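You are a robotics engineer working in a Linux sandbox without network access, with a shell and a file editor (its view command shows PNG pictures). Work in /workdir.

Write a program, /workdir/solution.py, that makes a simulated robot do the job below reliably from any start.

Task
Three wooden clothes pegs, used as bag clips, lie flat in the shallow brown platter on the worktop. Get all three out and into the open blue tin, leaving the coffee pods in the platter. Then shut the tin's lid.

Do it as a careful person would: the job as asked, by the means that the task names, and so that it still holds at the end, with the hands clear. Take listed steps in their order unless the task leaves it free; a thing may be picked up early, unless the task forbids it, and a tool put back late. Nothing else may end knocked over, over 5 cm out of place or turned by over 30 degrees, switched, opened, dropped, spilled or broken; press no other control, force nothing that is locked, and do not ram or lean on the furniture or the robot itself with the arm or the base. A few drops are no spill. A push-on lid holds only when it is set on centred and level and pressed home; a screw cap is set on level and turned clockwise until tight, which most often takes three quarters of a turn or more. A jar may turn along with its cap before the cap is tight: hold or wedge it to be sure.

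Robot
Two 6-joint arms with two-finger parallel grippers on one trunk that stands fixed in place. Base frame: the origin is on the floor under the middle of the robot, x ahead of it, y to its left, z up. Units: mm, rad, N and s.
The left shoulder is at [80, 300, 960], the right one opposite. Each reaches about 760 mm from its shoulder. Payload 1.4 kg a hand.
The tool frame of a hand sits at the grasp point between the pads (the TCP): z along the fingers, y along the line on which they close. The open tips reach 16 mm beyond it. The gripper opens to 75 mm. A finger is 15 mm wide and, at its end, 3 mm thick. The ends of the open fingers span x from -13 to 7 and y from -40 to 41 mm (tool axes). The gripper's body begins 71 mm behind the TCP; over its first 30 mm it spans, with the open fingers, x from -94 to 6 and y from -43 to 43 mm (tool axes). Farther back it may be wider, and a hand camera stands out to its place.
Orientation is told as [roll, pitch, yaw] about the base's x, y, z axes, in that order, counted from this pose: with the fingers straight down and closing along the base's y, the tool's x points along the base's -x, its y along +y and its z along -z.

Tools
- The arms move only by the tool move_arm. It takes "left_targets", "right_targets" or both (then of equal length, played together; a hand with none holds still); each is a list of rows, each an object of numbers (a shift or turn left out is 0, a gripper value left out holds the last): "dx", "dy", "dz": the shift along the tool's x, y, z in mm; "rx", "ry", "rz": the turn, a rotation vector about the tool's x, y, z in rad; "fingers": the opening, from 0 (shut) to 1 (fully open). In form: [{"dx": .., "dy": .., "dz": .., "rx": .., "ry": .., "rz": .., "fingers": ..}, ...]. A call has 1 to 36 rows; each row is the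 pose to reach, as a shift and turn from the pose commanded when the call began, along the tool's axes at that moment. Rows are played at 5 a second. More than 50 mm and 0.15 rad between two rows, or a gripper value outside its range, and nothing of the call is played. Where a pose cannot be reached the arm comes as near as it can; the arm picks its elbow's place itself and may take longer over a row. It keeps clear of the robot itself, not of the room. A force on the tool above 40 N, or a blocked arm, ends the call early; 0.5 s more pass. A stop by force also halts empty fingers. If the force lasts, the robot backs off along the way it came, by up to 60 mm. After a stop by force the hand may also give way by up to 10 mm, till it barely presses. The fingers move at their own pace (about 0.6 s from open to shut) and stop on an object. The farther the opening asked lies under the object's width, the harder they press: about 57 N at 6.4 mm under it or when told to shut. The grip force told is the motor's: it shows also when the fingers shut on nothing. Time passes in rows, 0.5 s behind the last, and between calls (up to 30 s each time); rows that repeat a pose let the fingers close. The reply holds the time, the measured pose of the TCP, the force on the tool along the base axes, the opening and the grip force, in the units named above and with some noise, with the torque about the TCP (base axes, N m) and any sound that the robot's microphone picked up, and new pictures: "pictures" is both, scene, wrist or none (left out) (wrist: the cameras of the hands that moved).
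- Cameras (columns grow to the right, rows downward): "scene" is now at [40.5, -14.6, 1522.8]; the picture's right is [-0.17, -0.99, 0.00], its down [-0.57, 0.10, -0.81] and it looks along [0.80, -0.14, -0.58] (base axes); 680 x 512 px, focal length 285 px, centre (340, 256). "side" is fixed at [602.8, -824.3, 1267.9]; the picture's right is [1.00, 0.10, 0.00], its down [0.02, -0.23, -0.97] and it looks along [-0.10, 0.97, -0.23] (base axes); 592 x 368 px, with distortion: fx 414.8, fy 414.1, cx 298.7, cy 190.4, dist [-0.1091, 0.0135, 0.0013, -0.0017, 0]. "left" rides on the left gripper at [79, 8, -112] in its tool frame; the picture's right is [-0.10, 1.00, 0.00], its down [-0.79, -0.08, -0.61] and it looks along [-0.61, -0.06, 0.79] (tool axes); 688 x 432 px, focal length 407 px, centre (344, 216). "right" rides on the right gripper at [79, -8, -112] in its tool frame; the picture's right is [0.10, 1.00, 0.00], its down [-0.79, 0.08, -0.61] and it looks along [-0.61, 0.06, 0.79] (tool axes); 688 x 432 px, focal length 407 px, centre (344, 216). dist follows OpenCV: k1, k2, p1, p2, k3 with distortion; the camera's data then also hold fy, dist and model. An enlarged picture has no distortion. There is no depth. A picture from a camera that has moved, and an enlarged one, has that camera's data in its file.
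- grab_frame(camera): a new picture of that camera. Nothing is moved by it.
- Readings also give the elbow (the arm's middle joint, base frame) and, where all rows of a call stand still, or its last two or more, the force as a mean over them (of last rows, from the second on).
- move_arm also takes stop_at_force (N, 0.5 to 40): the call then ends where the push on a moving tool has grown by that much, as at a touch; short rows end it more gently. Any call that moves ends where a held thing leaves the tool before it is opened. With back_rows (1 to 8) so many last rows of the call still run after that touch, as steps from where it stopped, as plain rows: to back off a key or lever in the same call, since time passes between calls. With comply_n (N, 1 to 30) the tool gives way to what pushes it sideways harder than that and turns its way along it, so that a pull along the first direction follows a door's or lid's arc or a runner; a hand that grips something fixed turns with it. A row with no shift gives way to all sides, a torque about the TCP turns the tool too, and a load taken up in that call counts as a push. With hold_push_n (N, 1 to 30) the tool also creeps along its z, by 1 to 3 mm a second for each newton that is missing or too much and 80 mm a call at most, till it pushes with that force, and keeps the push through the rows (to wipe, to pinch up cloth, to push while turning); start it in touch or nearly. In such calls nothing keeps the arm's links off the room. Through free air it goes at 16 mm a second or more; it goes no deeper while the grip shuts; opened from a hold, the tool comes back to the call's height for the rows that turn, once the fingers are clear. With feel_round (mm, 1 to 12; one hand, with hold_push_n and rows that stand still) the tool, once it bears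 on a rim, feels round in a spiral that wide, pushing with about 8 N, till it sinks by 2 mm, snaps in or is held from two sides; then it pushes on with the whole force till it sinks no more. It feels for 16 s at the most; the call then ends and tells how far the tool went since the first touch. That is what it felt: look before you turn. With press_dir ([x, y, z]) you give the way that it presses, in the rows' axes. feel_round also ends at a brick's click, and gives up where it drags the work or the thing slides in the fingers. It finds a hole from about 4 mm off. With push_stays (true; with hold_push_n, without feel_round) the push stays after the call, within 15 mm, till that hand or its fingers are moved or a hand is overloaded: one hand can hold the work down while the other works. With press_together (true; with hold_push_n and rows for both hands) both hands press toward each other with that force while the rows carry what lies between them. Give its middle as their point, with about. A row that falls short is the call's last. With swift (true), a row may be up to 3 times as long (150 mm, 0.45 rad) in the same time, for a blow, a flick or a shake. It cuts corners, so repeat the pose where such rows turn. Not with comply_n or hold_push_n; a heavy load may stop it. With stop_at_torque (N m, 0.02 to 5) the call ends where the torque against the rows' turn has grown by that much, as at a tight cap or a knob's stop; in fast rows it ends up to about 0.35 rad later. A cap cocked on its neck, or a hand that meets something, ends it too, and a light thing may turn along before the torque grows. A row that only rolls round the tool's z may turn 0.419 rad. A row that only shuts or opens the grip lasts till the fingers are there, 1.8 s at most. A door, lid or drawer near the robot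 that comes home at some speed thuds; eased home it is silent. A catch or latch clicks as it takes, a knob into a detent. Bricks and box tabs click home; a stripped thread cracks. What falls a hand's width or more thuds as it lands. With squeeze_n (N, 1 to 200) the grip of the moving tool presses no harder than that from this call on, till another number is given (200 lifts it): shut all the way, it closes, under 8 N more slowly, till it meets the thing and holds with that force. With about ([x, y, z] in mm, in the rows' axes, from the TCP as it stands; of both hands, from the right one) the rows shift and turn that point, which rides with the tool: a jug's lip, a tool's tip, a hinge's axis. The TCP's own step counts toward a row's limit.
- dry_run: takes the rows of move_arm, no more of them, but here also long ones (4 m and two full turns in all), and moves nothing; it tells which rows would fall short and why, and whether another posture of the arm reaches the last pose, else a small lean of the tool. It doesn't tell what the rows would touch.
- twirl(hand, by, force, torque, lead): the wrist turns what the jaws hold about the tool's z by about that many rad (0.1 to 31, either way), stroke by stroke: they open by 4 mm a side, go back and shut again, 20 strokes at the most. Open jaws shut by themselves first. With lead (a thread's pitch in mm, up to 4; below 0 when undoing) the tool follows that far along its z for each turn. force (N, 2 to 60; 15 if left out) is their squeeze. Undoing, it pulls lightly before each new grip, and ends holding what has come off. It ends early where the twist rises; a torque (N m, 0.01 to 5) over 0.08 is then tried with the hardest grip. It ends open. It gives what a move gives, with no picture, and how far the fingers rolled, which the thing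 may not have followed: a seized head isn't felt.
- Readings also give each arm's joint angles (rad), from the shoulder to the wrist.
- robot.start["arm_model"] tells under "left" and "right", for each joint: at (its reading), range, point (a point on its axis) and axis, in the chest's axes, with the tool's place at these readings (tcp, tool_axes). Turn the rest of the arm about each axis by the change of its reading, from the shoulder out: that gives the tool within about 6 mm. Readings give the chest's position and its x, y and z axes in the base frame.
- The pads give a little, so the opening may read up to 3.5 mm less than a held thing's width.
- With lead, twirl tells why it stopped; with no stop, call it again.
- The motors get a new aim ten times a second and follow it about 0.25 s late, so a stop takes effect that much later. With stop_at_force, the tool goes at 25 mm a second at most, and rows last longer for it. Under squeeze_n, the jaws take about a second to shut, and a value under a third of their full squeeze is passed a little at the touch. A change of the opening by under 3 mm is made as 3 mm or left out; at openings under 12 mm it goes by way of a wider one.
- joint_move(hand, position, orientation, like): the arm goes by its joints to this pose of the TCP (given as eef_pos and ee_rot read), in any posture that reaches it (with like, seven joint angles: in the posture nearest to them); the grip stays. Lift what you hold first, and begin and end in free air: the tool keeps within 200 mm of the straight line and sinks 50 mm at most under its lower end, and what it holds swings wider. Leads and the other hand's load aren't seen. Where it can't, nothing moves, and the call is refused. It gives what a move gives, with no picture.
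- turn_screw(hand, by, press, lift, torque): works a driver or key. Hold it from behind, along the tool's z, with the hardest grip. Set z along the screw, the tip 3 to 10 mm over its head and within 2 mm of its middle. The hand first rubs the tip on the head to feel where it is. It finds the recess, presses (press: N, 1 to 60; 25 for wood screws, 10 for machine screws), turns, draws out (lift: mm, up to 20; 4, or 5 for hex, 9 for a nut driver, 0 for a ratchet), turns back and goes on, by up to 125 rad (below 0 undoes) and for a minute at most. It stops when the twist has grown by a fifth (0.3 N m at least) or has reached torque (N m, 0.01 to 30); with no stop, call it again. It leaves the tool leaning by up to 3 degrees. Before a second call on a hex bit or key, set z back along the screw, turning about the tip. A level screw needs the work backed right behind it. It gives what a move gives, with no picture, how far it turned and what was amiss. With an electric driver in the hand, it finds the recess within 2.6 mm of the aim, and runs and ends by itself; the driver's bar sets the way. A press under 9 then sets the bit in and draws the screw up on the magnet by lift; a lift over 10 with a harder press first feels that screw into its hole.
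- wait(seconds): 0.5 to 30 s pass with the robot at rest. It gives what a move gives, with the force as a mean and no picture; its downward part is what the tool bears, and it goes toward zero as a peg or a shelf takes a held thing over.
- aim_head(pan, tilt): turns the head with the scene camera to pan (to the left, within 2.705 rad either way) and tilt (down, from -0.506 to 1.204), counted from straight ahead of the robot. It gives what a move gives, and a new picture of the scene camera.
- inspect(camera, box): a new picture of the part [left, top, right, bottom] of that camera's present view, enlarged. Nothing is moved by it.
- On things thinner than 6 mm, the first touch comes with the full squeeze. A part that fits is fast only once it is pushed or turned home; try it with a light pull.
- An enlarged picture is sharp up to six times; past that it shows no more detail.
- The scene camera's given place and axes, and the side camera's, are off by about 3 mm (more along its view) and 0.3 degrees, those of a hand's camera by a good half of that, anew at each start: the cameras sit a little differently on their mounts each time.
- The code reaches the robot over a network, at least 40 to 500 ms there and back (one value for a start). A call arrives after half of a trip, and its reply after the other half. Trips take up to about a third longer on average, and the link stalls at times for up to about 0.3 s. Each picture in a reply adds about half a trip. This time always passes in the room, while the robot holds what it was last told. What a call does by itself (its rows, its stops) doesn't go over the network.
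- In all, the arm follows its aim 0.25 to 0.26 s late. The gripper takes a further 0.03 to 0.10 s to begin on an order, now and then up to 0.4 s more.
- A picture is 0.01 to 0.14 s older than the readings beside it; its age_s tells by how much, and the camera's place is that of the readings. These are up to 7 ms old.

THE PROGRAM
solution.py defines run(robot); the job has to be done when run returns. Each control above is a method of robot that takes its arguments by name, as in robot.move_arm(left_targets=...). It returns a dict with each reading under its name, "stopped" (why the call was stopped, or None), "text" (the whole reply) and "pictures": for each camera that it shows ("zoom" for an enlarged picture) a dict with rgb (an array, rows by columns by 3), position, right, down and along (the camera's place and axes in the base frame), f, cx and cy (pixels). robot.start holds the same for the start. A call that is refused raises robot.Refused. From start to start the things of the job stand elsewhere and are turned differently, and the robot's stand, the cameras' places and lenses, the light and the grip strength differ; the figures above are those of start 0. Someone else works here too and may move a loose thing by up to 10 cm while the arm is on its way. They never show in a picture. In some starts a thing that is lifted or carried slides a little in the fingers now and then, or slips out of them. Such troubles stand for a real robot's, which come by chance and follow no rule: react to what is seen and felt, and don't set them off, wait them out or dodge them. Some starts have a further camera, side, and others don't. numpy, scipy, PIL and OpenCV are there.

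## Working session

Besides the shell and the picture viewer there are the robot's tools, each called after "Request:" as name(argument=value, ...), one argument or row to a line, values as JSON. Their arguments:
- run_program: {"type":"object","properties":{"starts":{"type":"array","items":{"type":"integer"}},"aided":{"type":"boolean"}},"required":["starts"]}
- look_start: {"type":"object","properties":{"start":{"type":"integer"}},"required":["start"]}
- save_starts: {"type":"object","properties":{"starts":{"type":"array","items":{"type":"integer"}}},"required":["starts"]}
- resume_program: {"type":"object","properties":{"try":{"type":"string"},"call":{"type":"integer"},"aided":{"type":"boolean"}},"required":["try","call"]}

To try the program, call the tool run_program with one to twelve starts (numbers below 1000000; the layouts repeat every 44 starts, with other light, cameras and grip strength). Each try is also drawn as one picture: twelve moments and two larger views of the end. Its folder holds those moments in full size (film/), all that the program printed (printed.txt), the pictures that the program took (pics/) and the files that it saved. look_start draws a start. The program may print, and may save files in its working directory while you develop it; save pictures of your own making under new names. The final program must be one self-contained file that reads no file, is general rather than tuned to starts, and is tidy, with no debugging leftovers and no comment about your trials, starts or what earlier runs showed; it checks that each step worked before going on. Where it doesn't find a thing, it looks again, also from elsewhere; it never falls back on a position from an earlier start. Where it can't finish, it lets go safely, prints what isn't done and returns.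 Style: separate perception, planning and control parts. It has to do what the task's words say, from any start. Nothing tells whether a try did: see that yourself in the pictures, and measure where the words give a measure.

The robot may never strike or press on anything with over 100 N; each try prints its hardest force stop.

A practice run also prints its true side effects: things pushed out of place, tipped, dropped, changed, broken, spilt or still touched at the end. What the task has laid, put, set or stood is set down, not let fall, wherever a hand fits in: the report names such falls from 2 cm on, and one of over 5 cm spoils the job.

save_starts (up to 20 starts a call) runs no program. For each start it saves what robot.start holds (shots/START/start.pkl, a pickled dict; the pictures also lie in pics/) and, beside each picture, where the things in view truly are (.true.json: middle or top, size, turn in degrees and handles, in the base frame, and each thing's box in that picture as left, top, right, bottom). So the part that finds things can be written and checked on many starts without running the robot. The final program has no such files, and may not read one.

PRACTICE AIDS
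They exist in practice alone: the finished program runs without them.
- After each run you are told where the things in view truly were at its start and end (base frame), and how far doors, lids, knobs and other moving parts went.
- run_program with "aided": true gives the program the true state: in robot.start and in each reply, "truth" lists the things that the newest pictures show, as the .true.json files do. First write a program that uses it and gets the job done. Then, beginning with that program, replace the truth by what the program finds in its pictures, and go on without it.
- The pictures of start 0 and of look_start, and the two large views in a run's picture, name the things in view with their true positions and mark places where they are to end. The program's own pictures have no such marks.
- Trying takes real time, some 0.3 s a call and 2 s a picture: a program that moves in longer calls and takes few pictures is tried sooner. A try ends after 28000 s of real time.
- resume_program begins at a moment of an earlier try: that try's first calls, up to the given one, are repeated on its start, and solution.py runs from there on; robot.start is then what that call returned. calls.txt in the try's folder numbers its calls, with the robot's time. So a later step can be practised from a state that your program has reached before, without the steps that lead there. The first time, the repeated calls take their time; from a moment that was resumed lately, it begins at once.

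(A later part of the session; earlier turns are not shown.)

```bash
cd /workdir && cat dev/b_see.py
```

```text
# =============================================================================
# Perception
# =============================================================================

WORKTOP_COLOUR = np.array([190.0, 165.0, 150.0])
WORK_AREA = np.array([(250.0, -650.0), (1050.0, 650.0)])    # the part of the worktop's plane that is searched


class View:
    """A picture, its camera, and a mask of the pixels that nothing is known to cover."""

    def __init__(self, picture, white=None):
        self.rgb = cv2.GaussianBlur(np.asarray(picture["rgb"], np.float32), (0, 0), 0.7)
        self.position = np.array(picture["position"], float)
        self.axes = np.array([picture[name] for name in ("right", "down", "along")], float).T
        self.focal = float(picture["f"])
        self.middle = np.array([picture["cx"], picture["cy"]]) - 0.5
        self.open = np.ones(self.rgb.shape[:2], bool)
        self.white = worktop_colour(self) if white is None else white     # the worktop's colour to this camera

    def correct(self, tip, error):
        """Move the camera along with the hand that carries it."""
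        shift, twist = error[:3], Rotation.from_rotvec(error[3:]).as_matrix()
        self.position, self.axes = tip + shift + twist @ (self.position - tip), twist @ self.axes

    def project(self, points):
        local = (points - self.position) @ self.axes
        return self.middle + self.focal * local[..., :2] / np.maximum(local[..., 2:], 15.0)

    def at_height(self, pixel, height):
        """Where a pixel's ray meets a level plane."""
        ray = self.axes @ np.append((pixel - self.middle) / self.focal, 1.0)
        return (self.position + ray * (height - self.position[2]) / min(ray[2], -0.01))[:2]

    def silhouette(self, outlines, shrink=1):
        """Mask of convex things, each given by points round it."""
        mask = np.zeros(np.floor_divide(self.open.shape, shrink), np.uint8)
        for points in outlines:
            pixels = np.clip((self.project(points) + 0.5) / shrink - 0.5, -5e3, 5e3)
            cv2.fillConvexPoly(mask, cv2.convexHull(np.round(pixels * 16).astype(np.int32)), 1, shift=4)
        return mask

    def hide(self, outlines, margin=0):
        self.open = self.open & ~cv2.dilate(self.silhouette(outlines), np.ones((2 * margin + 1,) * 2)).astype(bool)

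    def shows(self, points):
        """For each point, whether it is in the picture and uncovered."""
        column, row = np.moveaxis(np.round(self.project(points)).astype(int), -1, 0)
        height, width = self.open.shape
        inside = (column >= 0) & (column < width) & (row >= 0) & (row < height)
        return inside & self.open[np.clip(row, 0, height - 1), np.clip(column, 0, width - 1)]

    def sample(self, layer, points):
        """A layer's values at a grid of points; NaN where they don't show."""
        pixels = self.project(points).astype(np.float32)
        values = cv2.remap(np.asarray(layer, np.float32), pixels, None, cv2.INTER_LINEAR)
        values[~self.shows(points)] = np.nan
        return values


class Evidence:
    """How much each pixel of a view speaks for (1) or against (-1) a kind of thing."""

    def __init__(self, view, layer, level, spread, shrink=1, least=-1.0):
        """The thing is where the layer exceeds the level; its edges lie half way up the layer's steps."""
        self.view, self.shrink = view, shrink
        high, low = (ndimage.uniform_filter(pick(layer, 7), 5) for pick in (ndimage.maximum_filter, ndimage.minimum_filter))
        level = np.where((high > level) & (low < level) & (high - low > spread), (high + low) / 2, level)
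        self.layer = np.clip((layer - level) / spread, least, 1.0) * view.open
        size = tuple(np.floor_divide(layer.shape[::-1], shrink))
        self.small = cv2.resize(self.layer.astype(np.float32), size, interpolation=cv2.INTER_AREA)

    def score(self, outlines):
        """Pixels for, less pixels against, within the things' silhouette."""
        return float(self.small[self.view.silhouette(outlines, self.shrink).view(bool)].sum()) * self.shrink ** 2

    def agreement(self, outlines):
        """From 0 (none) to 1: how well the evidence changes sides along the part of a silhouette that shows."""
        inside = self.view.silhouette(outlines)
        kernel = np.ones((2 * max(2, int(0.04 * np.sqrt(inside.sum()))) + 1,) * 2)
        inner, outer = (self.layer[band] for band in (inside > cv2.erode(inside, kernel), cv2.dilate(inside, kernel) > inside))
        return (inner.sum() / (np.abs(inner).sum() + 30.0) - outer.sum() / (np.abs(outer).sum() + 30.0)) / 2


def climb(score, start, steps, finest=0.1):
    """Nelder-Mead search for the highest score."""
    simplex = np.vstack([np.zeros(len(steps)), np.eye(len(steps))])
    result = optimize.minimize(lambda x: -score(start + x * steps), simplex[0], method="Nelder-Mead",
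                               options=dict(initial_simplex=simplex, xatol=finest, fatol=np.inf, maxfev=150 * len(steps)))
    return start + result.x * steps, -result.fun


def grid(low, high, step, height):
    """Level grid of points; rows go along x and columns along y."""
    x, y = np.meshgrid(*(np.arange(a, b, step) for a, b in zip(low, high)), indexing="ij")
    return np.stack([x, y, np.full(x.shape, height)], -1)


def blueness(rgb):
    return (rgb[..., 2] - rgb[..., 0]) / (rgb.sum(-1) + 25.0)


def blue_evidence(view, shrink, sheen=-0.25):
    """The tin's paint. Its label, its depths and its sheen look grey, so only warm colours count fully against it.

    sheen is what light greys count for; they speak for the tin only while no arm is near it.
    """
    layer = blueness(view.rgb)
    paint = np.percentile(layer[layer > 0.12], 60) if (layer > 0.12).sum() > 50 else 0.3
    warmth = np.clip((blueness(view.white) + 0.1 - layer) / 0.07, 0.25, 1.0)
    light = view.rgb.sum(-1) > 0.3 * view.white.sum()
    least = np.where(ndimage.binary_fill_holes(warmth < 0.5), np.where(light, sheen, -0.25), -warmth)
    enclosed = ndimage.binary_erosion(ndimage.binary_fill_holes(layer > 0.25 * paint), iterations=2)
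    layer = np.where(enclosed, np.maximum(layer, 0.5 * paint), np.minimum(layer, paint))
    return Evidence(view, layer, 0.25 * paint, 0.25 * paint, shrink, least)


def fit_tin(evidence, tin, steps=(8.0, 8.0, 0.15, 0.15), finest=0.03):
    def made(x):
        return Tin(x[:2], wrap(x[2]), Tin.LID_OPEN if x[3] > np.pi / 2 else max(x[3], 0.0))    # past upright it falls open

    x, score = climb(lambda x: evidence.score(made(x).outlines()[:2]), np.array([*tin.xy, tin.yaw, tin.lid]), np.array(steps), finest)
    return made(x), score


def blue_places(view):
    """Places in the work area where a blue patch is large enough to be the tin, largest first."""
    count, _, stats, centres = cv2.connectedComponentsWithStats((blue_evidence(view, 1).layer > 0).astype(np.uint8))
    places = []
    for index in 1 + np.argsort(-stats[1:, cv2.CC_STAT_AREA]):
        xy = view.at_height(centres[index], Tin.RIM - 30.0)
        size = np.sqrt(stats[index, cv2.CC_STAT_AREA]) * np.linalg.norm(np.append(xy, Tin.RIM) - view.position) / view.focal
        if size > 45.0 and (xy > WORK_AREA[0]).all() and (xy < WORK_AREA[1]).all():
            places.append(xy)
    return places


def find_tin(view, before=None):
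    """The tin, whichever way it is turned, or None. Where open and shut look alike, the lid is as it was."""
    places = blue_places(view)
    if not places:
        return None

    def merit(fit):
        return fit[1] * (1.05 if abs(fit[0].lid - (before.lid if before else Tin.LID_OPEN)) < 0.2 else 1.0)

    coarse, fine = (blue_evidence(view, shrink if view.focal > 500 else 1, sheen=0.4) for shrink in (4, 2))
    seeds = [Tin(xy, yaw, lid) for xy in places[:2] for yaw in np.arange(8) * np.pi / 4 for lid in (Tin.LID_OPEN, 1.15, 0.3)]
    fits = sorted((fit_tin(coarse, seed, (20.0, 20.0, 0.3, 0.1), 0.2) for seed in seeds), key=merit)
    DBG['coarse'] = [(f[0], merit(f)) for f in fits]
    seeds = [tin for tin, _ in fits[-4:]] + ([before] if before else [])
    tin, _ = max((fit_tin(fine, seed) for seed in seeds), key=merit)
    if before is not None and tin.lid < 0.2:
        tin, _ = fit_tin(fine, replace(tin, yaw=before.yaw), (3.0, 3.0, 0.05, 0.05))
    DBG['tin'] = fine.agreement(tin.outlines()[:2])
    return tin if fine.agreement(tin.outlines()[:2]) > 0.42 else None


def moved_tin(view, before):
    """The tin if a view, in which an arm may hide most of it, has its paint clearly elsewhere than before; or else None."""
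    scale = view.focal / np.linalg.norm(before.pivot - view.position)       # pixels a mm
    paint = ndimage.binary_opening(blueness(view.rgb) > 0.12, iterations=2)

    def stray_paint(tin):
        covered = cv2.dilate(view.silhouette(tin.outlines()[:2]), np.ones((int(12.0 * scale) | 1,) * 2))
        return (paint > covered).sum() / scale ** 2

    DBG['moved'] = [round(stray_paint(before))]
    if stray_paint(before) < 300.0:
        return None
    label = cv2.morphologyEx(paint.astype(np.uint8), cv2.MORPH_CLOSE, np.ones((int(40.0 * scale) | 1,) * 2)).view(bool)
    view.open = view.open & ~label | paint
    evidence = blue_evidence(view, 4)

    def made(x):
        return Tin(before.xy + x[:2], wrap(before.yaw + x[2]), before.lid)

    def score(x):
        return evidence.score(made(x).outlines()[:2]) / scale ** 2 - 0.01 * x[:2] @ x[:2] - 600.0 * x[2] ** 2

    seeds = sorted(grid((-120.0, -120.0), (121.0, 121.0), 20.0, 0.0).reshape(-1, 3), key=score)[-4:]
    x, _ = max((climb(score, seed, np.array([10.0, 10.0, 0.2]), 0.05) for seed in seeds), key=lambda fit: fit[1])
    DBG['moved'] += [round(stray_paint(made(x))), round(score(x) - score(np.zeros(3)))]
    return made(x) if np.linalg.norm(x[:2]) > 12.0 and stray_paint(made(x)) < 0.5 * stray_paint(before) else None


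def worktop_colour(view, worktop=None):
    """The commonest light colour of the work area, or of its free strip once that is known."""
    points = grid(*WORK_AREA, 4.0, WORKTOP_Z)
    colours = view.sample(view.rgb, points)
    usable = np.isfinite(colours[..., 0])
    if worktop is not None:
        usable &= np.abs(worktop.depth(points) / Worktop.FREE_STRIP - 0.5) < 0.4
    if usable.sum() < 100:
        return WORKTOP_COLOUR
    colours = colours[usable]
    low, high = np.percentile(colours[:, 1], (60, 90))
    return np.median(colours[(colours[:, 1] >= low) & (colours[:, 1] <= high)], 0)


def rim_contrast(view, layer, outline, gap):
    """Mean rise of a layer outward across a round outline, over `gap` pixels; a covered part counts for a little."""
    pixels = view.project(outline)
    normals = (np.roll(pixels, 1, 0) - np.roll(pixels, -1, 0)) @ np.array([[0.0, 1.0], [-1.0, 0.0]])
    normals *= np.sign((normals * (pixels - pixels.mean(0))).sum()) / np.linalg.norm(normals, axis=1, keepdims=True)
    inner, outer = cv2.remap(layer, (pixels + gap / 2 * np.array([-normals, normals])).astype(np.float32), None, cv2.INTER_LINEAR)
    return np.where(view.shows(outline), np.tanh((outer - inner) / 0.5), 0.3).mean()


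def lightness(view):
    return np.log(view.rgb[..., 0] + view.rgb[..., 1] + 20.0)


def platter_place(view):
    """Where the work area looks most like a dark disc with a light surround."""
    step = 4.0
    points = grid(WORK_AREA[0] - 200.0, WORK_AREA[1] + 200.0, step, Platter.RIM)
    dark = np.nan_to_num(np.clip(3.0 - 6.7 * view.sample(view.rgb[..., 0], points) / worktop_colour(view)[0], -1.0, 1.0))
    radius = np.linalg.norm(grid((-180.0, -180.0), (181.0, 181.0), step, 0.0), axis=-1) - Platter.RADIUS
    disc, inner, outer = (cv2.filter2D(dark, -1, (ring / ring.sum()).astype(np.float32))
                          for ring in (radius < -20.0, np.abs(radius + 11.0) < 9.0, np.abs(radius - 11.0) < 9.0))
    within = ((points[..., :2] > WORK_AREA[0]) & (points[..., :2] < WORK_AREA[1])).all(-1)
    response = np.where(within, 0.5 * disc + inner - outer, -np.inf)
    DBG['place'] = response.max()
    return points[np.unravel_index(np.argmax(response), response.shape)][:2]


def find_platter(view, near):
    """The platter, whose middle is within a few centimetres of a place, or None."""
    layer = cv2.GaussianBlur(lightness(view), (0, 0), 1.0)
    gap = 5.0 * view.focal / np.linalg.norm(np.append(near, Platter.RIM) - view.position)
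    xy = max(grid(near - 39.0, near + 40.0, 3.0, 0.0)[..., :2].reshape(-1, 2),
             key=lambda xy: rim_contrast(view, layer, Platter(xy).outline(), gap))
    xy, contrast = climb(lambda xy: rim_contrast(view, layer, Platter(xy).outline(), gap), xy, np.full(2, 2.0))
    shown = view.shows(Platter(xy).outline()).mean()
    DBG['platter'] = (contrast, shown)
    return Platter(xy) if contrast > 0.42 and shown > 0.35 else None


def find_worktop(view, platter):
    """The front edge: the first long line before the platter below which the light top ends."""
    underside = WORKTOP_Z - 30.0
    layer = np.log(view.rgb[..., 1] + view.rgb[..., 2] + 20.0)
    depths, spans = np.arange(-480.0, -Platter.RADIUS, 2.0), np.arange(-500.0, 500.0, 8.0)

    def steps(angle):
        points = (np.append(platter.xy, underside) + depths[:, None, None] * heading(angle)
                  + spans[:, None] * heading(angle + np.pi / 2))
        values = view.sample(layer, points)
        return np.nan_to_num(np.clip(values[4:] - values[:-4], -0.4, 0.4)).mean(1)

    angle = max(np.radians(np.arange(-70.0, 71.0, 1.0)), key=lambda angle: steps(angle).max())
    angle = max(angle + np.radians(np.arange(-1.0, 1.1, 0.2)), key=lambda angle: steps(angle).max())
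    rise = steps(angle)
    lines = np.flatnonzero((rise == ndimage.maximum_filter(rise, 15)) & (rise > max(0.1, 0.6 * rise.max())))
    DBG['edge'] = [(depths[i + 2], round(float(rise[i]), 2)) for i in np.flatnonzero((rise == ndimage.maximum_filter(rise, 15)) & (rise > 0.04))]
    return Worktop(heading(angle)[:2], platter.xy @ heading(angle)[:2] + depths[lines[-1] + 2]) if len(lines) else None


def wood_layer(view):
    """High where a pixel is both light and orange, as the pegs are."""
    red, green, blue = np.moveaxis(view.rgb * (view.white[1] / view.white).astype(np.float32), -1, 0)
    return np.minimum(3.0 * (red - blue), 1.5 * green)


def peaks(response, points, least, apart):
    """Indices of a map's highest places, best first and well apart."""
    response, found = np.nan_to_num(response, nan=-np.inf), []
    while response.max() > least:
        found.append(np.unravel_index(np.argmax(response), response.shape))
        response = np.where(apart(points - points[found[-1]], found[-1]), response, -np.inf)
    return found


def masked_means(values, kernels):
    """Means of a map under each kernel; NaN where more than a little of it is covered."""
    shown = np.isfinite(values).astype(np.float32)
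    values, means = np.nan_to_num(values), []
    for kernel in kernels:
        kernel = (kernel / kernel.sum()).astype(np.float32)
        share, total = (cv2.filter2D(part, -1, kernel, borderType=cv2.BORDER_CONSTANT) for part in (shown, values))
        means.append(np.where(share > 0.85, total / np.maximum(share, 0.85), np.nan))
    return means


def peg_evidence(view, pegs):
    """Evidence for pegs that lie about where they are expected: half way from their ground to their wood."""
    layer = wood_layer(view)
    inside = view.silhouette([peg.outline() for peg in pegs])
    near = cv2.dilate(inside, np.ones((31, 31))).view(bool) & view.open
    ground, wood = np.percentile(layer[near], (25, 96)) if near.any() else (0.0, 200.0)
    spread = max(wood - ground, 30.0)
    return Evidence(view, layer, ground + 0.5 * spread, 0.25 * spread)


def find_pegs(view, platter, allowed, low, high, least):
    """Pegs that show whole between two corners: bars that are more like wood than all round them."""
    step = 1.5
    points = grid(low, high, step, 0.0)
    points[..., 2] = platter.surface(points) + 1.6 * Peg.HALF[2]
    values = np.log(hinge(view.sample(wood_layer(view), points)) + 40.0)
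    offsets, yaws, responses = grid((-51.0, -51.0), (52.0, 52.0), step, 0.0), np.arange(24) * np.pi / 24, []
    for yaw in yaws:
        along, across = offsets @ heading(yaw), offsets @ heading(yaw + np.pi / 2)
        parts = [(np.abs(along - middle) < length) & (np.abs(across - side) < 4.0) for middle, side, length in
                 [(-22, 0, 11), (0, 0, 11), (22, 0, 11), (0, -16, 32), (0, 16, 32), (-46, 0, 5), (46, 0, 5)]]
        means = masked_means(values, parts)
        responses.append(0.5 * (np.min(means[:3], 0) + np.mean(means[:3], 0))
                         - 0.7 * np.max(means[3:5], 0) - 0.3 * np.max(means[5:], 0))
    responses = np.nan_to_num(responses, nan=-1.0)
    best, response = yaws[responses.argmax(0)], np.where(allowed(points), responses.max(0), -1.0)

    def apart(shifts, index):
        return (np.abs(shifts @ heading(best[index])) > 55.0) | (np.abs(shifts @ heading(best[index] + np.pi / 2)) > 11.0)

    found = peaks(response, points, least, apart)[:PEG_COUNT]
    DBG['pegs'] = [response[index] for index in found]
    DBG['top'] = (round(float(response.max()), 2), points[np.unravel_index(response.argmax(), response.shape)][:2] - platter.xy)
    return [fit_peg(view, platter, points[index][:2], best[index]) for index in found]


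def fit_peg(view, platter, xy, yaw, flips=(0.0, np.pi)):
    evidence = peg_evidence(view, [platter.lying_peg(xy, yaw)])
    fits = [climb(lambda x: evidence.score(platter.lying_peg(x[:2], x[2]).faces()), np.append(xy, yaw + flip),
                  np.array([3.0, 3.0, 0.06])) for flip in flips]
    x, _ = max(fits, key=lambda fit: fit[1])
    return platter.lying_peg(x[:2], x[2])


def find_pods(view, platter):
    """Pods in the platter: dull orange discs with a clear edge."""
    step = 1.5
    points = grid(platter.xy - Platter.RADIUS, platter.xy + Platter.RADIUS, step, Pod.TOP)
    values = np.log(hinge(view.sample(wood_layer(view), points)) + 15.0)
    offsets = grid((-30.0, -30.0), (31.0, 31.0), step, 0.0)
    edge = np.linalg.norm(offsets, axis=-1) - Pod.RADIUS
    sector = np.floor(np.arctan2(offsets[..., 1], offsets[..., 0]) / (np.pi / 4)) % 8
    inner, outer = (np.array(masked_means(values, [(np.abs(edge - middle) < 1.8) & (sector == k) for k in range(8)]))
                    for middle in (-3.0, 3.0))
    brightness = (np.exp(inner.mean(0)) - 15.0) / view.white[1]       # their mirror images in the glaze are darker
    response = np.tanh((inner - outer) / 0.2).mean(0) - 2.0 * inner.std(0) + 2.0 * np.minimum(brightness, 0.25)
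    response[platter.radius_of(points) > Platter.FLAT_RADIUS + 15.0] = np.nan
    found = peaks(response, points, 1.06, lambda shifts, _: np.linalg.norm(shifts, axis=-1) > 1.8 * Pod.RADIUS)
    DBG['pods'] = [response[index] for index in found]
    return [Pod(points[index][:2]) for index in found]


def sight_hand(tip, score, earlier):
    """The hand's error (shift and rotation vector) that makes its camera's picture agree best with the scene.

    score takes a function that brings points of the scene into the frame of the reading.
    The error is expected near those of earlier sightings.
    """
    usual = np.array([9.0, 8.0, 8.0, 0.045, 0.045, 0.045]) * (0.7 if earlier else 1.0)
    expected = np.median(earlier, 0) if earlier else np.zeros(6)

    def loss(x):
        error = expected + x * usual
        twist = Rotation.from_rotvec(error[3:]).as_matrix()
        return 60.0 * x @ x - score(lambda points: tip + (points - tip - error[:3]) @ twist)

    random = np.random.default_rng(0)
    results = [optimize.differential_evolution(loss, [(-3.6, 3.6)] * 6, init=random.normal(scale=spread, size=(45, 6)), maxiter=55,
                                               tol=0.0, recombination=0.9, polish=False, seed=0) for spread in (0.7, 1.2, 1.7)]
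    DBG['sight'] = [round(-r.fun) for r in results]
    return expected + min(results, key=lambda result: result.fun).x * usual


def tin_score(view, tin):
    evidence, outlines = blue_evidence(view, 2), tin.outlines()[:2]
    return lambda bring: evidence.score([bring(points) for points in outlines])


def platter_score(view, scene):
    """Agreement of a picture with the platter's rim, the pods and the pegs."""
    light, wood = (cv2.GaussianBlur(layer, (0, 0), 1.5) for layer in (lightness(view), -np.log(hinge(wood_layer(view)) + 15.0)))
    evidence = peg_evidence(view, scene.pegs) if scene.pegs else None
    faces, rim, pods = [face for peg in scene.pegs for face in peg.faces()], scene.platter.outline(), [pod.outline() for pod in scene.pods]

    def score(bring):
        return (3000.0 * rim_contrast(view, light, bring(rim), 6.0)
                + sum(400.0 * rim_contrast(view, wood, bring(pod), 5.0) for pod in pods)
                + (evidence.score([bring(face) for face in faces]) if faces else 0.0))
    return score


def hand_outlines(tcp, axes, opening):
    """The two fingers and the gripper's body, as its own camera sees them."""
    points = finger_points(opening)
    parts = [np.vstack([side, side * (1.0, 0.0, 1.0) + (0.0, sign * opening / 2, 0.0)])
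             for sign in (-1.0, 1.0) for side in [points[points[:, 1] * sign > 0.0]]]
    body = np.array([(x, y, z) for x in (-100.0, 10.0) for y in (-62.0, 62.0) for z in (-85.0, -58.0)])
    return [carried(part, tcp, axes) for part in (*parts, body)]


def arm_outlines(arm, tcp, axes, opening):
    """The hand, its camera and the forearm, as the head camera sees them."""
    corners = np.array([(x, y, z) for x in (-1, 0, 1) for y in (-1, 0, 1) for z in (-1, 0, 1) if x or y or z])
    shells = (arm.posture(tcp, axes)[1][:, None]
              + arm.radii[:, None, None] * corners / np.linalg.norm(corners, axis=1, keepdims=True))
    *parts, forearm = (part.reshape(-1, 3) for part in np.split(shells, arm.parts))
    return [*hand_outlines(tcp, axes, opening), *parts, np.vstack([forearm, forearm + 60.0 * UP])]


def confirm_peg(view, platter, peg):
    """The peg as a close view shows it, or None if it doesn't lie about there."""
    seen = fit_peg(view, platter, peg.centre[:2], peg.yaw, (0.0,))
    evidence = peg_evidence(view, [seen])
    log('  confirm', round(evidence.agreement(seen.faces()), 2), seen.centre - peg.centre, round(evidence.score(peg.faces()) / (1 + view.silhouette(peg.faces()).sum()), 2))
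    if evidence.agreement(seen.faces()) > 0.3 and np.linalg.norm(seen.centre - peg.centre) < 15.0:
        return seen
    return peg if evidence.score(peg.faces()) > 0.3 * view.silhouette(peg.faces()).sum() else None


def updated(scene, view, in_platter):
    """The scene with the small things that a view shows, in the platter or else on the worktop; hidden ones are kept."""
    platter = scene.platter

    def within(points):
        if in_platter:
            return platter.radius_of(points) < Platter.RADIUS - 15.0
        return ((platter.radius_of(points) > Platter.RADIUS) & (scene.worktop.depth(points) > -10.0)
                & (scene.worktop.depth(points) < Worktop.FREE_STRIP))

    reach = Platter.RADIUS + 40.0 if in_platter else 420.0
    pegs = find_pegs(view, platter, within, platter.xy - reach, platter.xy + reach, 0.42 if in_platter else 0.38)
    if not in_platter: log('   worktop', *DBG['top'])
    if pegs: log('   found', in_platter, np.round(np.array(DBG['pegs'], float), 2).tolist())
    pegs += [old for old in scene.pegs if all(np.linalg.norm(old.centre - new.centre) > 18.0 for new in pegs)
             and not (within(old.centre) and view.shows(old.centre + (old.outline() - old.centre) * 1.5).all())]
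    pods = find_pods(view, platter) if in_platter else []
    pods += [old for old in scene.pods if all(np.linalg.norm(old.xy - new.xy) > Pod.RADIUS for new in pods)
             and not (in_platter and view.shows(old.outline() + 0.4 * (old.outline() - old.outline().mean(0))).all())]
    return replace(scene, pegs=pegs, pods=pods)


def blind_spot(scene, views, in_platter):
    """Middle of the patch of the platter, or of the worktop round the tin, that the views miss; None if there is none."""
    points = grid(scene.platter.xy - 400.0, scene.platter.xy + 400.0, 10.0, 0.0)
    points[..., 2] = scene.platter.surface(points) + Peg.HALF[2]
    radius, depth, gap = scene.platter.radius_of(points), scene.worktop.depth(points), scene.tin.plan_distance(points)
    if in_platter:
        patch = radius < Platter.FLAT_RADIUS + 20.0
    else:
        patch = (radius > Platter.RADIUS) & (depth > 0.0) & (depth < Worktop.FREE_STRIP) & (gap > 0.0) & (gap < 200.0)
    patch &= ~np.any([view.shows(points) for view in views], 0)
    return points[patch].mean(0) if patch.any() else None
```

```bash
cd /workdir && cat dev/c_plan.py
```

```text
# =============================================================================
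# Planning
# =============================================================================

STANCE_PROBE = np.array([0.5, 0.5, 0.5, 0.004, 0.004, 0.004])
STANCE_SCALE = np.array([1.0, 1.0, 1.0, 120.0, 120.0, 70.0])    # mm of travel that a unit is worth
DROPS = (38.0, 70.0, 120.0)                 # height of a peg over the tin's floor at release, best first
JOINT_ROOM = 12.0
BODY_ROOM = 16.0
GRASP_OPENING = 34.0
RELEASE_OPENING = 19.0
WALL_OPENING = 34.0
VIEW_HEIGHT = 58.0
EASY_GRASP = 60.0
IN_PLACE = 28.0
LID_STANDOFF = 26.0
LID_AJAR = 0.5                              # the lid's swing ends here; from there the fingertips sink straight down


@dataclass(frozen=True)
class Plan:
    stances: np.ndarray
    cost: float
    sound: bool                 # within reach and clear of everything
    choice: np.ndarray = None   # the parameters found, to start from when planning again
    held: Peg = None            # the peg as it will sit in the hand, tool frame
    drop: float = 0.0


def blend(stances, parts):
    """Cut each leg between stances into equal parts."""
    share = (np.arange(parts) / parts)[:, None]
    legs = stances[..., :-1, None, :] + np.diff(stances, axis=-2)[..., None, :] * share
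    return np.concatenate([legs.reshape(stances.shape[:-2] + (-1, 6)), stances[..., -1:, :]], -2)


def spaced(arm, stances, step):
    """Stances along a path, after its first, that are about `step` mm or a like turn apart."""
    fine = blend(stances, 40)
    tcps, frames = arm.pose(fine)
    turns = Rotation.from_matrix(frames[1:] @ np.swapaxes(frames[:-1], 1, 2)).magnitude()
    lengths = np.maximum(np.linalg.norm(np.diff(tcps, axis=0), axis=1) / step, turns / min(0.12, step / 180.0))
    along = np.append(0.0, np.cumsum(lengths + 1e-9))
    marks = np.linspace(0.0, along[-1], int(np.ceil(along[-1])) + 1)[1:]
    return np.column_stack([np.interp(marks, along, column) for column in fine.T])


def raised(stance, height):
    return stance + np.append(height * UP, np.zeros(3))


def flatten(*parts):
    return np.concatenate([np.reshape(part, (len(part), -1)) for part in parts], 1)


def body_room(arm, scene, tcp, axes, lid=None):
    """Room at the joints, and round the hand's body, camera and forearm."""
    joints, balls = arm.posture(tcp, axes)
    distance = np.minimum.reduce([
        scene.ground_distance(balls), scene.platter.wall_distance(balls), scene.appliance_distance(balls),
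        scene.small_things_distance(balls), scene.tin.solid_distance(balls), scene.tin.lid_distance(balls, lid)])
    return joints, distance - arm.radii


def body_strain(joints, body):
    return flatten(3.0 * hinge(JOINT_ROOM - joints), hinge(BODY_ROOM - body))


def body_is_clear(joints, body):
    return joints.min() > 0.5 * JOINT_ROOM and body.min() > 0.4 * BODY_ROOM


def furniture_distance(scene, points):
    return np.minimum.reduce([scene.tin.solid_distance(points), scene.tin.lid_distance(points),
                              scene.appliance_distance(points)])


def best_of(residuals, seeds, probe, tries):
    """Refine the most promising seeds and give the best result."""
    costs = np.concatenate([(residuals(batch) ** 2).sum(1) for batch in np.array_split(seeds, 1 + len(seeds) // 100)])
    return min((minimise(residuals, seeds[index], probe) for index in np.argsort(costs)[:tries]), key=lambda r: r[1])


def plan_grasp(arm, scene, peg, hold, seed=None):
    """From a viewing stance down to a grasp about `hold` mm from the peg's middle toward its head.

    Parameters: hold, azimuth, tilt, lean, and the viewing stance's set-back and tilt.
    """
    others = scene.without(peg)
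    fingers, toes = finger_points(GRASP_OPENING), finger_points(GRASP_OPENING)[:4]
    ends = peg.centre + np.outer((-1.0, 1.0), peg.axes[:, 0] * Peg.HALF[0])

    def mismatch(x):
        return wrap(2.0 * (x[:, 1] - peg.yaw)) / 2.0

    def grips(x):
        low = np.column_stack([peg.centre + peg.axes[:, 0] * x[:, :1], x[:, 1:4]])
        toe = carried(toes, *tool_pose(low))
        low[:, 2] += (scene.platter.surface(toe) - toe[..., 2]).max(1)
        high = low.copy()
        high[:, :3] += UP * VIEW_HEIGHT - heading(x[:, 1]) * x[:, 4:5]
        high[:, 4] = x[:, 5]
        return np.stack([high, low], 1)

    def rooms(x):
        tcp, axes = tool_pose(blend(grips(x), 3))
        points = carried(fingers, tcp, axes)
        return (*body_room(arm, scene, tcp, axes), furniture_distance(scene, points),
                others.small_things_distance(points), scene.platter.wall_distance(points))

    def residuals(x):
        joints, body, furniture, neighbours, wall = rooms(x)
        seen = arm.in_picture(*tool_pose(grips(x)[:, 0]), ends)
        return flatten(body_strain(joints, body), hinge(BODY_ROOM - furniture), hinge(6.0 - neighbours),
                       hinge(2.0 - wall), 0.5 * (x[:, 0] - hold), 3.0 * hinge(np.abs(x[:, 0]) - 21.0),
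                       10.0 * mismatch(x), 60.0 * hinge(np.abs(mismatch(x)) - 0.3), 70.0 * x[:, 3],
                       8.0 * (x[:, 2] - 0.7), 0.03 * (x[:, 4] - 15.0), 10.0 * (x[:, 5] - x[:, 2]),
                       14.0 * hinge(np.abs(seen) - 0.8))

    seeds = np.array([(hold, peg.yaw + flip + skew, tilt, 0.0, 30.0, tilt) for flip in (0.0, np.pi)
                      for skew in (-0.4, 0.0, 0.4) for tilt in (-0.7, -0.3, 0.1, 0.4, 0.6, 0.8)])
    x, cost = best_of(residuals, seeds if seed is None else seed[None], (0.5, 0.004, 0.004, 0.004, 0.5, 0.004), 2)
    joints, body, furniture, neighbours, wall = rooms(x[None])
    tcp, axes = tool_pose(grips(x[None])[0])
    skew = mismatch(x[None])[0]
    lying = turn(2, skew) @ peg.axes
    middle = peg.centre + (peg.axes[:, 0] - lying[:, 0]) * x[0]
    sound = (body_is_clear(joints, body) and furniture.min() > 6.0 and neighbours.min() > 0.0 and wall.min() > -4.0
             and abs(skew) < 0.55 and abs(x[3]) < 0.22 and abs(x[0]) < 25.0)
    return Plan(arm.stance(tcp, axes), cost, sound, x, Peg((middle - tcp[1]) @ axes[1], axes[1].T @ lying))


def plan_release(arm, scene, held, seed=None):
    """From above the tin down into it, so that the held peg ends as low as the hand allows."""
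    tin = scene.tin
    fingers, outline = finger_points(RELEASE_OPENING), held.outline()

    def rooms(x):
        tcp, axes = arm.pose(blend(x.reshape(-1, 3, 6), 3))
        finger, peg = carried(fingers, tcp, axes), carried(outline, tcp, axes)
        round_peg = np.minimum(tin.well_distance(peg), tin.lid_distance(peg))
        round_peg[:, -1] = -tin.plan_distance(peg[:, -1]) - Tin.WALL
        return (*body_room(arm, scene, tcp, axes), np.minimum(tin.well_distance(finger), tin.lid_distance(finger)),
                round_peg, peg[..., 2] - Tin.FLOOR)

    def residuals(x, allowed):
        keys = x.reshape(-1, 3, 6)
        joints, body, finger, peg, heights = rooms(x)
        drop = heights[:, -1].mean(1) - Peg.HALF[2]
        return flatten(body_strain(joints, body + 4.0), hinge(9.0 - finger), 0.8 * hinge(13.0 - peg),
                       2.0 * hinge(Tin.RIM - Tin.FLOOR + 16.0 - heights[:, 0].min(1)), hinge(10.0 - heights[:, -1].min(1)),
                       9.0 * drop / allowed, hinge(drop - allowed), 0.2 * (keys[:, 1, 2] - keys[:, ::2, 2].mean(1)),
                       0.05 * np.diff(keys, axis=1) * STANCE_SCALE * (1, 1, 0.3, 1, 1, 1), 3.0 * keys[..., 4])

    out = heading(arm.bearing(tin.xy))[:2]
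    for allowed in DROPS:
        seeds = np.array([np.concatenate([(*(tin.xy + out * shift), Tin.RIM + rise, pitch + 0.002 * rise, swing, roll)
                                          for rise in np.linspace(35.0, allowed - 100.0, 3)])
                          for roll in np.linspace(-1.9, 1.9, 9) for pitch in (0.3, 0.55, 0.8)
                          for swing in (-0.3, 0.0, 0.3) for shift in (-15.0, 15.0)])
        x, cost = best_of(lambda x: residuals(x, allowed), seeds if seed is None else seed[None], np.tile(STANCE_PROBE, 3), 3)
        joints, body, finger, peg, heights = rooms(x[None])
        drop = heights[0, -1].mean() - Peg.HALF[2]
        sound = body_is_clear(joints, body) and finger.min() > 4.5 and peg.min() > 7.0 and drop < allowed + 8.0
        if sound:
            break
    return Plan(x.reshape(3, 6), cost + 4.0 * (allowed - DROPS[0]), sound, x, held, drop)


def outer_points(opening, held=None):
    return finger_points(opening) if held is None else np.vstack([finger_points(opening), held.outline()])


def free_room(arm, scene, stances, points):
    """Room at the joints, round the hand's body, and round some points that the hand carries through free air."""
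    tcp, axes = arm.pose(stances)
    outer = carried(points, tcp, axes)
    return (*body_room(arm, scene, tcp, axes),
            np.minimum.reduce([furniture_distance(scene, outer), scene.ground_distance(outer),
                               scene.platter.wall_distance(outer), scene.small_things_distance(outer)]))


def plan_view(arm, scene, targets, seeds, wishes, held=None):
    """A stance in free air from which the hand's camera has the targets in the clear part of its picture."""
    points = outer_points(GRASP_OPENING, held)

    def residuals(x):
        joints, body, outer = free_room(arm, scene, x, points)
        seen = arm.in_picture(*arm.pose(x), targets)
        return flatten(body_strain(joints - 6.0, body - 12.0), hinge(30.0 - outer),
                       20.0 * hinge(np.abs(seen - (0.0, -0.56)) - (0.65, 0.3)), *wishes(x))

    x, cost = best_of(residuals, seeds, STANCE_PROBE, 3)
    joints, body, outer = free_room(arm, scene, x[None], points)
    return Plan(x[None], cost, body_is_clear(joints, body) and outer.min() > 15.0)


def plan_sighting(arm, scene, targets, work, held=None):
    """A view of the targets from a stance that is much like the one in which the hand will work."""
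    back = -arm.pose(work)[1][:, 2]
    seeds = np.array([work + np.append(back * length + UP * rise, (tilt, 0.0, 0.0))
                      for length in (30.0, 70.0, 110.0, 150.0) for rise in (-30.0, 0.0, 50.0) for tilt in (-0.2, 0.0, 0.2)])
    return plan_view(arm, scene, targets, seeds, lambda x: [(x - work) * (0.025, 0.025, 0.025, 12.0, 12.0, 12.0)], held)


def plan_lookout(arm, scene, middle):
    """A view past the tin, steeply down on the ground round a place."""
    patch = middle + 60.0 * heading(np.arange(6) * np.pi / 3)

    def wishes(x):
        eye = carried(arm.eye[None], *arm.pose(x))
        rays = patch[:, None] + (eye - patch)[:, :, None] * np.linspace(0.1, 0.9, 9)[:, None]
        span = np.linalg.norm(eye[:, 0] - middle, axis=1)
        return [0.3 * hinge(18.0 - np.minimum(scene.tin.solid_distance(rays), scene.tin.lid_distance(rays))),
                0.02 * (span - 300.0), 12.0 * (1.0 - (eye[:, 0, 2] - middle[2]) / span), 2.0 * x[:, 4:]]

    out = heading(arm.bearing(middle))
    seeds = np.array([(*(middle - out * back + UP * rise), pitch, swing, roll) for back in (30.0, 110.0, 190.0)
                      for rise in (130.0, 220.0) for pitch in (0.3, 0.7) for swing in (-0.4, 0.0, 0.4)
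                      for roll in np.linspace(-1.6, 1.6, 5)])
    return plan_view(arm, scene, patch, seeds, wishes)


def plan_transit(arm, scene, begin, end, opening, held=None):
    """A path through free air by way of two stances; a held peg stays over the worktop."""
    points = outer_points(opening, held)

    def stances(x):
        ends = np.broadcast_to(np.array([begin, end]), (len(x), 2, 6))
        return np.concatenate([ends[:, :1], x.reshape(-1, 2, 6), ends[:, 1:]], 1)

    def residuals(x):
        keys = stances(x)
        path = blend(keys, 6)[:, 1:-1]
        joints, body, outer = free_room(arm, scene, path, points)
        overhang = hinge(50.0 - scene.worktop.depth(path)) * (held is not None)
        return flatten(body_strain(joints, body - 10.0), hinge(24.0 - outer), 0.1 * overhang,
                       hinge(200.0 - np.linalg.norm(path[..., :2] - arm.base[:2], axis=-1)),
                       0.03 * np.diff(keys, axis=1) * STANCE_SCALE)

    straight = blend(np.array([begin, end]), 3)[1:3]
    random = np.random.default_rng(0)
    detours = random.normal(size=(160, 1, 6)) * (70, 70, 0, 0.2, 0.2, 0.3) + random.normal(size=(160, 2, 6)) * (40, 40, 0, 0, 0, 0)
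    detours[..., 2:4] += random.uniform(size=(160, 1, 1)) * (170.0, 0.5)
    seeds = np.concatenate([straight[None], straight + detours]).reshape(-1, 12)
    x, cost = best_of(residuals, seeds, np.tile(STANCE_PROBE, 2), 3)
    keys = stances(x[None])[0]
    sound = all(room.min() > min(least, room[[0, -1]].min() - 2.0)
                for room, least in zip(free_room(arm, scene, blend(keys, 20), points), (5.0, 8.0, 8.0)))
    return Plan(keys, cost, sound)


def legs_past_tin(arm, tin, stances, points):
    """A path cut into legs, which are short wherever the hand closes in on the tin; with each, whether it ends near it."""
    fine = blend(stances, 16)
    tcp, axes = arm.pose(fine)
    outer = carried(np.vstack([points, arm.balls[:, :3]]), tcp, axes)
    gaps = np.minimum(tin.solid_distance(outer), tin.lid_distance(outer)).min(1)
    strides, near = np.linalg.norm(np.diff(tcp, axis=0), axis=1), gaps[1:] < 90.0
    cuts = 1 + np.flatnonzero(np.diff(np.cumsum(strides * near * (np.diff(gaps) < 0.5 * strides)) // 40.0))
    return [(leg, flags[-1]) for leg, flags in zip(np.split(fine[1:], cuts), np.split(near, cuts))]


def rest_stance(arm):
    """Drawn back beside the trunk, out of the head camera's view of the worktop."""
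    return np.array([*(arm.base[:2] + (195.0, arm.side * 115.0)), WORKTOP_Z + 150.0, 0.35, 0.0, 0.0])


def press_spot(scene):
    """How far from its hinge the lid is pressed: near its front, but well over the worktop, whose edge the tin may overhang."""
    spots = np.arange(72.0, 44.0, -1.0)
    depths = scene.worktop.depth(scene.tin.pivot - spots[:, None] * heading(scene.tin.yaw))
    return spots[np.argmax(np.minimum(depths, 26.0))]


def plan_shutting(arm, scene, seed=None):
    """Shut fingertips come up behind the lid, follow its arc till it is ajar, and sink onto the tin.

    Parameters: the wrist's angles at the arc's start, middle and end, and where the tips touch at the start.
    """
    tin, fingers, last_spot = scene.tin, finger_points(0.0), press_spot(scene)
    toes = fingers[:, 2] >= 8.0
    margins = np.minimum(0.2 * (8.0 - fingers[:, 2]), 8.0)
    shares = np.array([0.0, *np.linspace(0.0, 1.0, 7), 1.0, 1.0])
    angles = np.append(LID_AJAR + hinge(tin.lid - LID_AJAR) * (1.0 - shares[:-2]), (LID_AJAR / 2, 0.0))
    frames = tin.lid_axes(angles)
    weights = np.column_stack([np.interp(shares, (0.0, 0.5, 1.0), column) for column in np.eye(3)])
    standoff = np.append(LID_STANDOFF, np.zeros(9))

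    def stances(x):
        spot = np.where(angles[:, None] < LID_AJAR, (last_spot, 0.0), x[:, None, 9:])
        local = np.concatenate([spot, np.full(spot.shape[:2] + (1,), Tin.LID_MIDDLE[2] + Tin.LID_HALF[2])], -1)
        rows = np.concatenate([tin.pivot + (frames @ local[..., None])[..., 0], weights @ x[:, :9].reshape(-1, 3, 3)], -1)
        beyond = ((carried(fingers[toes], *arm.pose(rows)) - rows[..., None, :3]) * frames[:, None, :, 2]).sum(-1)
        rows[..., :3] += (standoff - beyond.min(-1))[..., None] * frames[:, :, 2]
        return rows

    def rooms(x):
        tcp, axes = arm.pose(stances(x))
        points = carried(fingers, tcp, axes)
        local = (points - tin.pivot) @ frames
        flank = np.clip(0.5 * (np.abs(local[..., 1]) - 24.0), 0.0, 10.0) * (local[..., 0] < 80.0)     # may push on the lid's side edge
        lid = np.minimum(box_distance(local, Tin.LID_MIDDLE - 12.0 * UP, np.eye(3), Tin.LID_HALF + 12.0 * UP) + flank,
                         box_distance(local, Tin.TAB_MIDDLE, np.eye(3), Tin.TAB_HALF) - 6.0)
        return (*body_room(arm, scene, tcp, axes, angles), lid,
                np.minimum(tin.solid_distance(points), scene.appliance_distance(points)))

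    def residuals(x):
        joints, body, lid, others = rooms(x)
        wrist = x[:, :9].reshape(-1, 3, 3)
        levers = arm.press_levers(*arm.pose(stances(x)[:, -1]))     # on long ones the soft wrist gives way before the catch
        return flatten(body_strain(joints, body), 0.6 * hinge(margins - lid), hinge(margins - others),
                       3.0 * np.diff(wrist, axis=1), wrist[:, 2] * (5.0, 3.0, 1.0),
                       0.25 * hinge(levers - 1.1 * last_spot),
                       0.25 * (x[:, 9] - 66.0), 0.12 * x[:, 10], hinge(np.abs(x[:, 10]) - 28.0),
                       2.0 * hinge(np.abs(x[:, 9] - 62.0) - 12.0))      # tips that ride on the lid's edge drag the tin along

    seeds = np.array([(*np.linspace((pitch, swing, roll), (*last, roll), 3).ravel(), 68.0, 20.0 * swing)
                      for pitch in (0.3, 0.6, 0.9, 1.2) for swing in np.linspace(-1.15, 1.15, 7)
                      for last in ((0.8 * pitch, swing), (0.8 * pitch, 0.4 * swing), (0.4, 0.3 * swing))
                      for roll in np.linspace(-1.8, 1.8, 7)])
    x, cost = best_of(residuals, seeds if seed is None else seed[None], [0.004] * 9 + [0.5] * 2, 8)
    joints, body, lid, others = rooms(x[None])
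    sound = body_is_clear(joints, body) and lid.min() > -5.0 and others.min() > -2.0
    return Plan(stances(x[None])[0], cost, sound, x)


def shifted(scene, name, shift):
    """The scene after the tin, or the platter with all that lies in it, has slid along the worktop."""
    if name == "tin":
        return replace(scene, tin=Tin(scene.tin.xy + shift[:2], wrap(scene.tin.yaw + shift[2]), scene.tin.lid))
    pegs = [replace(peg, centre=peg.centre + shift * (scene.platter.radius_of(peg.centre) < Platter.RADIUS)) for peg in scene.pegs]
    return replace(scene, platter=Platter(scene.platter.xy + shift[:2]), pegs=pegs, pods=[Pod(pod.xy + shift[:2]) for pod in scene.pods])


def pinch_places(scene, name):
    """Edges by which the tin or platter can be held: the middles, the walls' normals, and the ways into the walls."""
    if name == "platter":
        out, sin, cos = heading(np.arange(24) * np.pi / 12), np.sin(Platter.SLOPE), np.cos(Platter.SLOPE)
        return np.append(scene.platter.xy, Platter.RIM) + out * Platter.RADIUS, UP * cos - out * sin, -out * cos - UP * sin
    tin, lid = scene.tin, scene.tin.lid_axes()
    places = [(np.append(tin.xy, Tin.RIM) + normal * (Tin.HALF[side % 2] - 1.0), normal, -UP)
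              for side in (1, 2, 3) for normal in [heading(tin.yaw + side * np.pi / 2)]]
    places += [(tin.pivot + lid @ (Tin.LID_MIDDLE + (0.0, side * Tin.LID_HALF[1], 0.0)), lid[:, 2], -side * lid[:, 1])
               for side in (-1.0, 1.0)]
    return tuple(map(np.array, zip(*places)))


def plan_slide(arm, scene, name, shift):
    """Pinch an edge of the tin or platter and slide it: approach, hold, half way, arrival, retreat.

    Parameters: which edge, which finger is outside, where along the edge, and the fingers' slant along it.
    """
    fingers = finger_points(WALL_OPENING)
    backs = np.array([-34.0, 20.0, 20.0, 20.0, -24.0])
    scenes = [shifted(scene, name, shift * share) for share in (0.0, 0.0, 0.5, 1.0, 1.0)]
    places = [np.stack(part, 1) for part in zip(*(pinch_places(now, name) for now in scenes))]
    crosswise = np.cross(shift, UP)[:2] / extent(shift)

    def poses(x):
        edge, normal, into = (part[np.round(x[:, 0]).astype(int)] for part in places)
        outside, aside, slant = x.T[1:, :, None, None]
        sideways = np.cross(normal, into)
        along, across = into * np.cos(slant) + sideways * np.sin(slant), normal * np.sign(outside)
        way = (along + into) / ((along + into) * into).sum(-1, keepdims=True)
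        axes = np.stack([np.cross(across, along), across, along], -1)
        return edge + sideways * aside + way * backs[:, None] - axes @ TIP, axes

    def rooms(x):
        tcp, axes = poses(x)
        found = []
        for index, now in enumerate(scenes):
            points = carried(fingers, tcp[:, index], axes[:, index])
            walls = np.maximum(now.tin.solid_distance(points), now.tin.well_distance(points) if name == "tin" else -np.inf)
            found.append((*body_room(arm, now, tcp[:, index], axes[:, index]), np.minimum.reduce([
                walls, now.tin.lid_distance(points), now.platter.wall_distance(points), now.appliance_distance(points),
                now.small_things_distance(points), now.ground_distance(points) + 8.0])))
        return [np.stack(part, 1) for part in zip(*found)]

    def residuals(x):
        joints, body, finger = rooms(x)
        lever = places[0][np.round(x[:, 0]).astype(int), 0, :2] - getattr(scene, name).xy
        return flatten(body_strain(joints, body), hinge(11.0 - finger), 0.06 * lever @ crosswise,
                       0.2 * x[:, 2], hinge(np.abs(x[:, 2]) - 20.0), 5.0 * x[:, 3], 40.0 * hinge(np.abs(x[:, 3]) - 0.9))

    seeds = np.array([(edge, outside, 0.0, slant) for edge in range(len(places[0])) for outside in (-1, 1)
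                      for slant in np.linspace(-0.9, 0.9, 7)])
    x, cost = best_of(residuals, seeds, (0.004, 0.004, 0.5, 0.004), 3)
    joints, body, finger = rooms(x[None])
    tcp, axes = poses(x[None])
    DBG['slide'] = (x, [r.min() for r in rooms(x[None])])
    return Plan(arm.stance(tcp[0], axes[0]), cost, body_is_clear(joints, body) and finger.min() > 3.0, x)


def best_arm(arms, planner, *details):
    """The arm for which a planner finds the best plan, and that plan."""
    return min(((arm, planner(arm, *details)) for arm in arms), key=lambda option: (not option[1].sound, option[1].cost))


@dataclass(frozen=True)
class Transfer:
    arm: ArmModel
    peg: Peg
    grasp: Plan
    release: Plan

    def resembles(self, other):
        return (self.arm is other.arm and np.linalg.norm(self.peg.centre - other.peg.centre) < 15.0
                and abs(self.grasp.choice[0] - other.grasp.choice[0]) < 10.0)


def choose_transfer(arms, scene, failures=(), pegs=None):
    """The easiest way to bring one of the pegs into the tin, or None; ways that have failed count as harder."""
    options = [Transfer(arm, peg, plan_grasp(arm, scene, peg, hold), None)
               for peg in pegs or scene.pegs for arm in arms for hold in (-19.0, 0.0, 19.0)
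               if np.linalg.norm(peg.centre - arm.base) < 740.0 and np.linalg.norm(scene.tin.xy - arm.base[:2]) < 700.0]

    def cost(option):
        return (option.grasp.cost + (option.release.cost if option.release else 0.0)
                + 150.0 * sum(option.resembles(failure) for failure in failures))

    best = None
    for option in sorted((option for option in options if option.grasp.sound), key=cost):
        if best is not None and cost(option) + 20.0 > cost(best):
            break
        option = replace(option, release=plan_release(option.arm, scene, option.grasp.held))
        if option.release.sound and (best is None or cost(option) < cost(best)):
            best = option
    return best


def slide_is_free(scene, name, shift):
    """Whether a slide keeps the tin and the platter apart, and off any peg that lies outside."""
    strays = [peg.outline() for peg in scene.pegs if scene.platter.radius_of(peg.centre) > Platter.RADIUS]
    least = min(12.0, scene.tin.plan_distance(scene.platter.outline()).min() - 1.0)
    return all(now.tin.plan_distance(now.platter.outline()).min() > least
               and all(now.tin.plan_distance(stray).min() > 5.0 if name == "tin" else now.platter.radius_of(stray).min() > 120.0
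                       for stray in strays)
               for now in (shifted(scene, name, shift * share) for share in (0.25, 0.5, 0.75, 1.0)))


def stands_safely(scene):
    """Whether the tin and the platter are well on the worktop's free strip."""
    top = scene.worktop
    return (top.depth(scene.platter.xy) > 130.0 and top.depth(scene.tin.xy) > 25.0
            and abs((scene.tin.xy - scene.platter.xy) @ top.along) < Worktop.FREE_SPAN)


def way_home(scene, name, home):
    """The free slide that brings the tin or platter nearest to where it belongs; None if none is needed or helps."""
    astray = shift_between(getattr(scene, name).place, home)
    if extent(astray) < IN_PLACE:
        return None
    misses = sorted(grid((-30.0, -30.0), (31.0, 31.0), 10.0, 0.0).reshape(-1, 3), key=extent)
    return next((astray + miss for miss in misses
                 if extent(miss) < extent(astray) - 15.0 and slide_is_free(scene, name, astray + miss)), None)


def make_room(arms, scene):
    """The least slides, of the tin and then of the platter, that bring the pegs within easy reach."""
    top = scene.worktop
    forward = -top.inward * hinge(top.depth(scene.tin.xy) - 60.0)
    tin_shifts = [np.zeros(3)] + [np.append(top.along * aside + forward, twist)
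                                  for aside in np.arange(-7, 8) * 42.0 for twist in (0.0, -0.7, 0.7)]
    pulls = [np.append(-top.inward * length, 0.0) for length in (0.0, 50.0, 95.0, 115.0, 135.0)]
    options = [[(name, shift) for name, shift in (("tin", tin_shift), ("platter", pull)) if extent(shift) > 20.0]
               for tin_shift in tin_shifts for pull in pulls]

    def effort(slides):
        return sum(60.0 + np.linalg.norm(shift[:2]) + 200.0 * abs(shift[2]) for _, shift in slides)

    fallback = []
    for slides in sorted(filter(None, options), key=effort):
        *befores, after = accumulate(slides, lambda now, slide: shifted(now, *slide), initial=scene)
        if not (all(slide_is_free(now, *slide) for now, slide in zip(befores, slides))
                and all(map(stands_safely, [*befores[1:], after]))
                and all(best_arm(arms, plan_slide, now, *slide)[1].sound for now, slide in zip(befores, slides))):
            continue
        transfers = list(takewhile(bool, (choose_transfer(arms, replace(after, pegs=[peg])) for peg in after.pegs[::-1])))
        if len(transfers) == len(scene.pegs):
            log('   option', slides, [(t.arm.hand[0], round(t.grasp.cost), round(t.release.drop)) for t in transfers])
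            if max(transfer.grasp.cost for transfer in transfers) < EASY_GRASP:
                return slides
            fallback = fallback or slides
    return fallback
```

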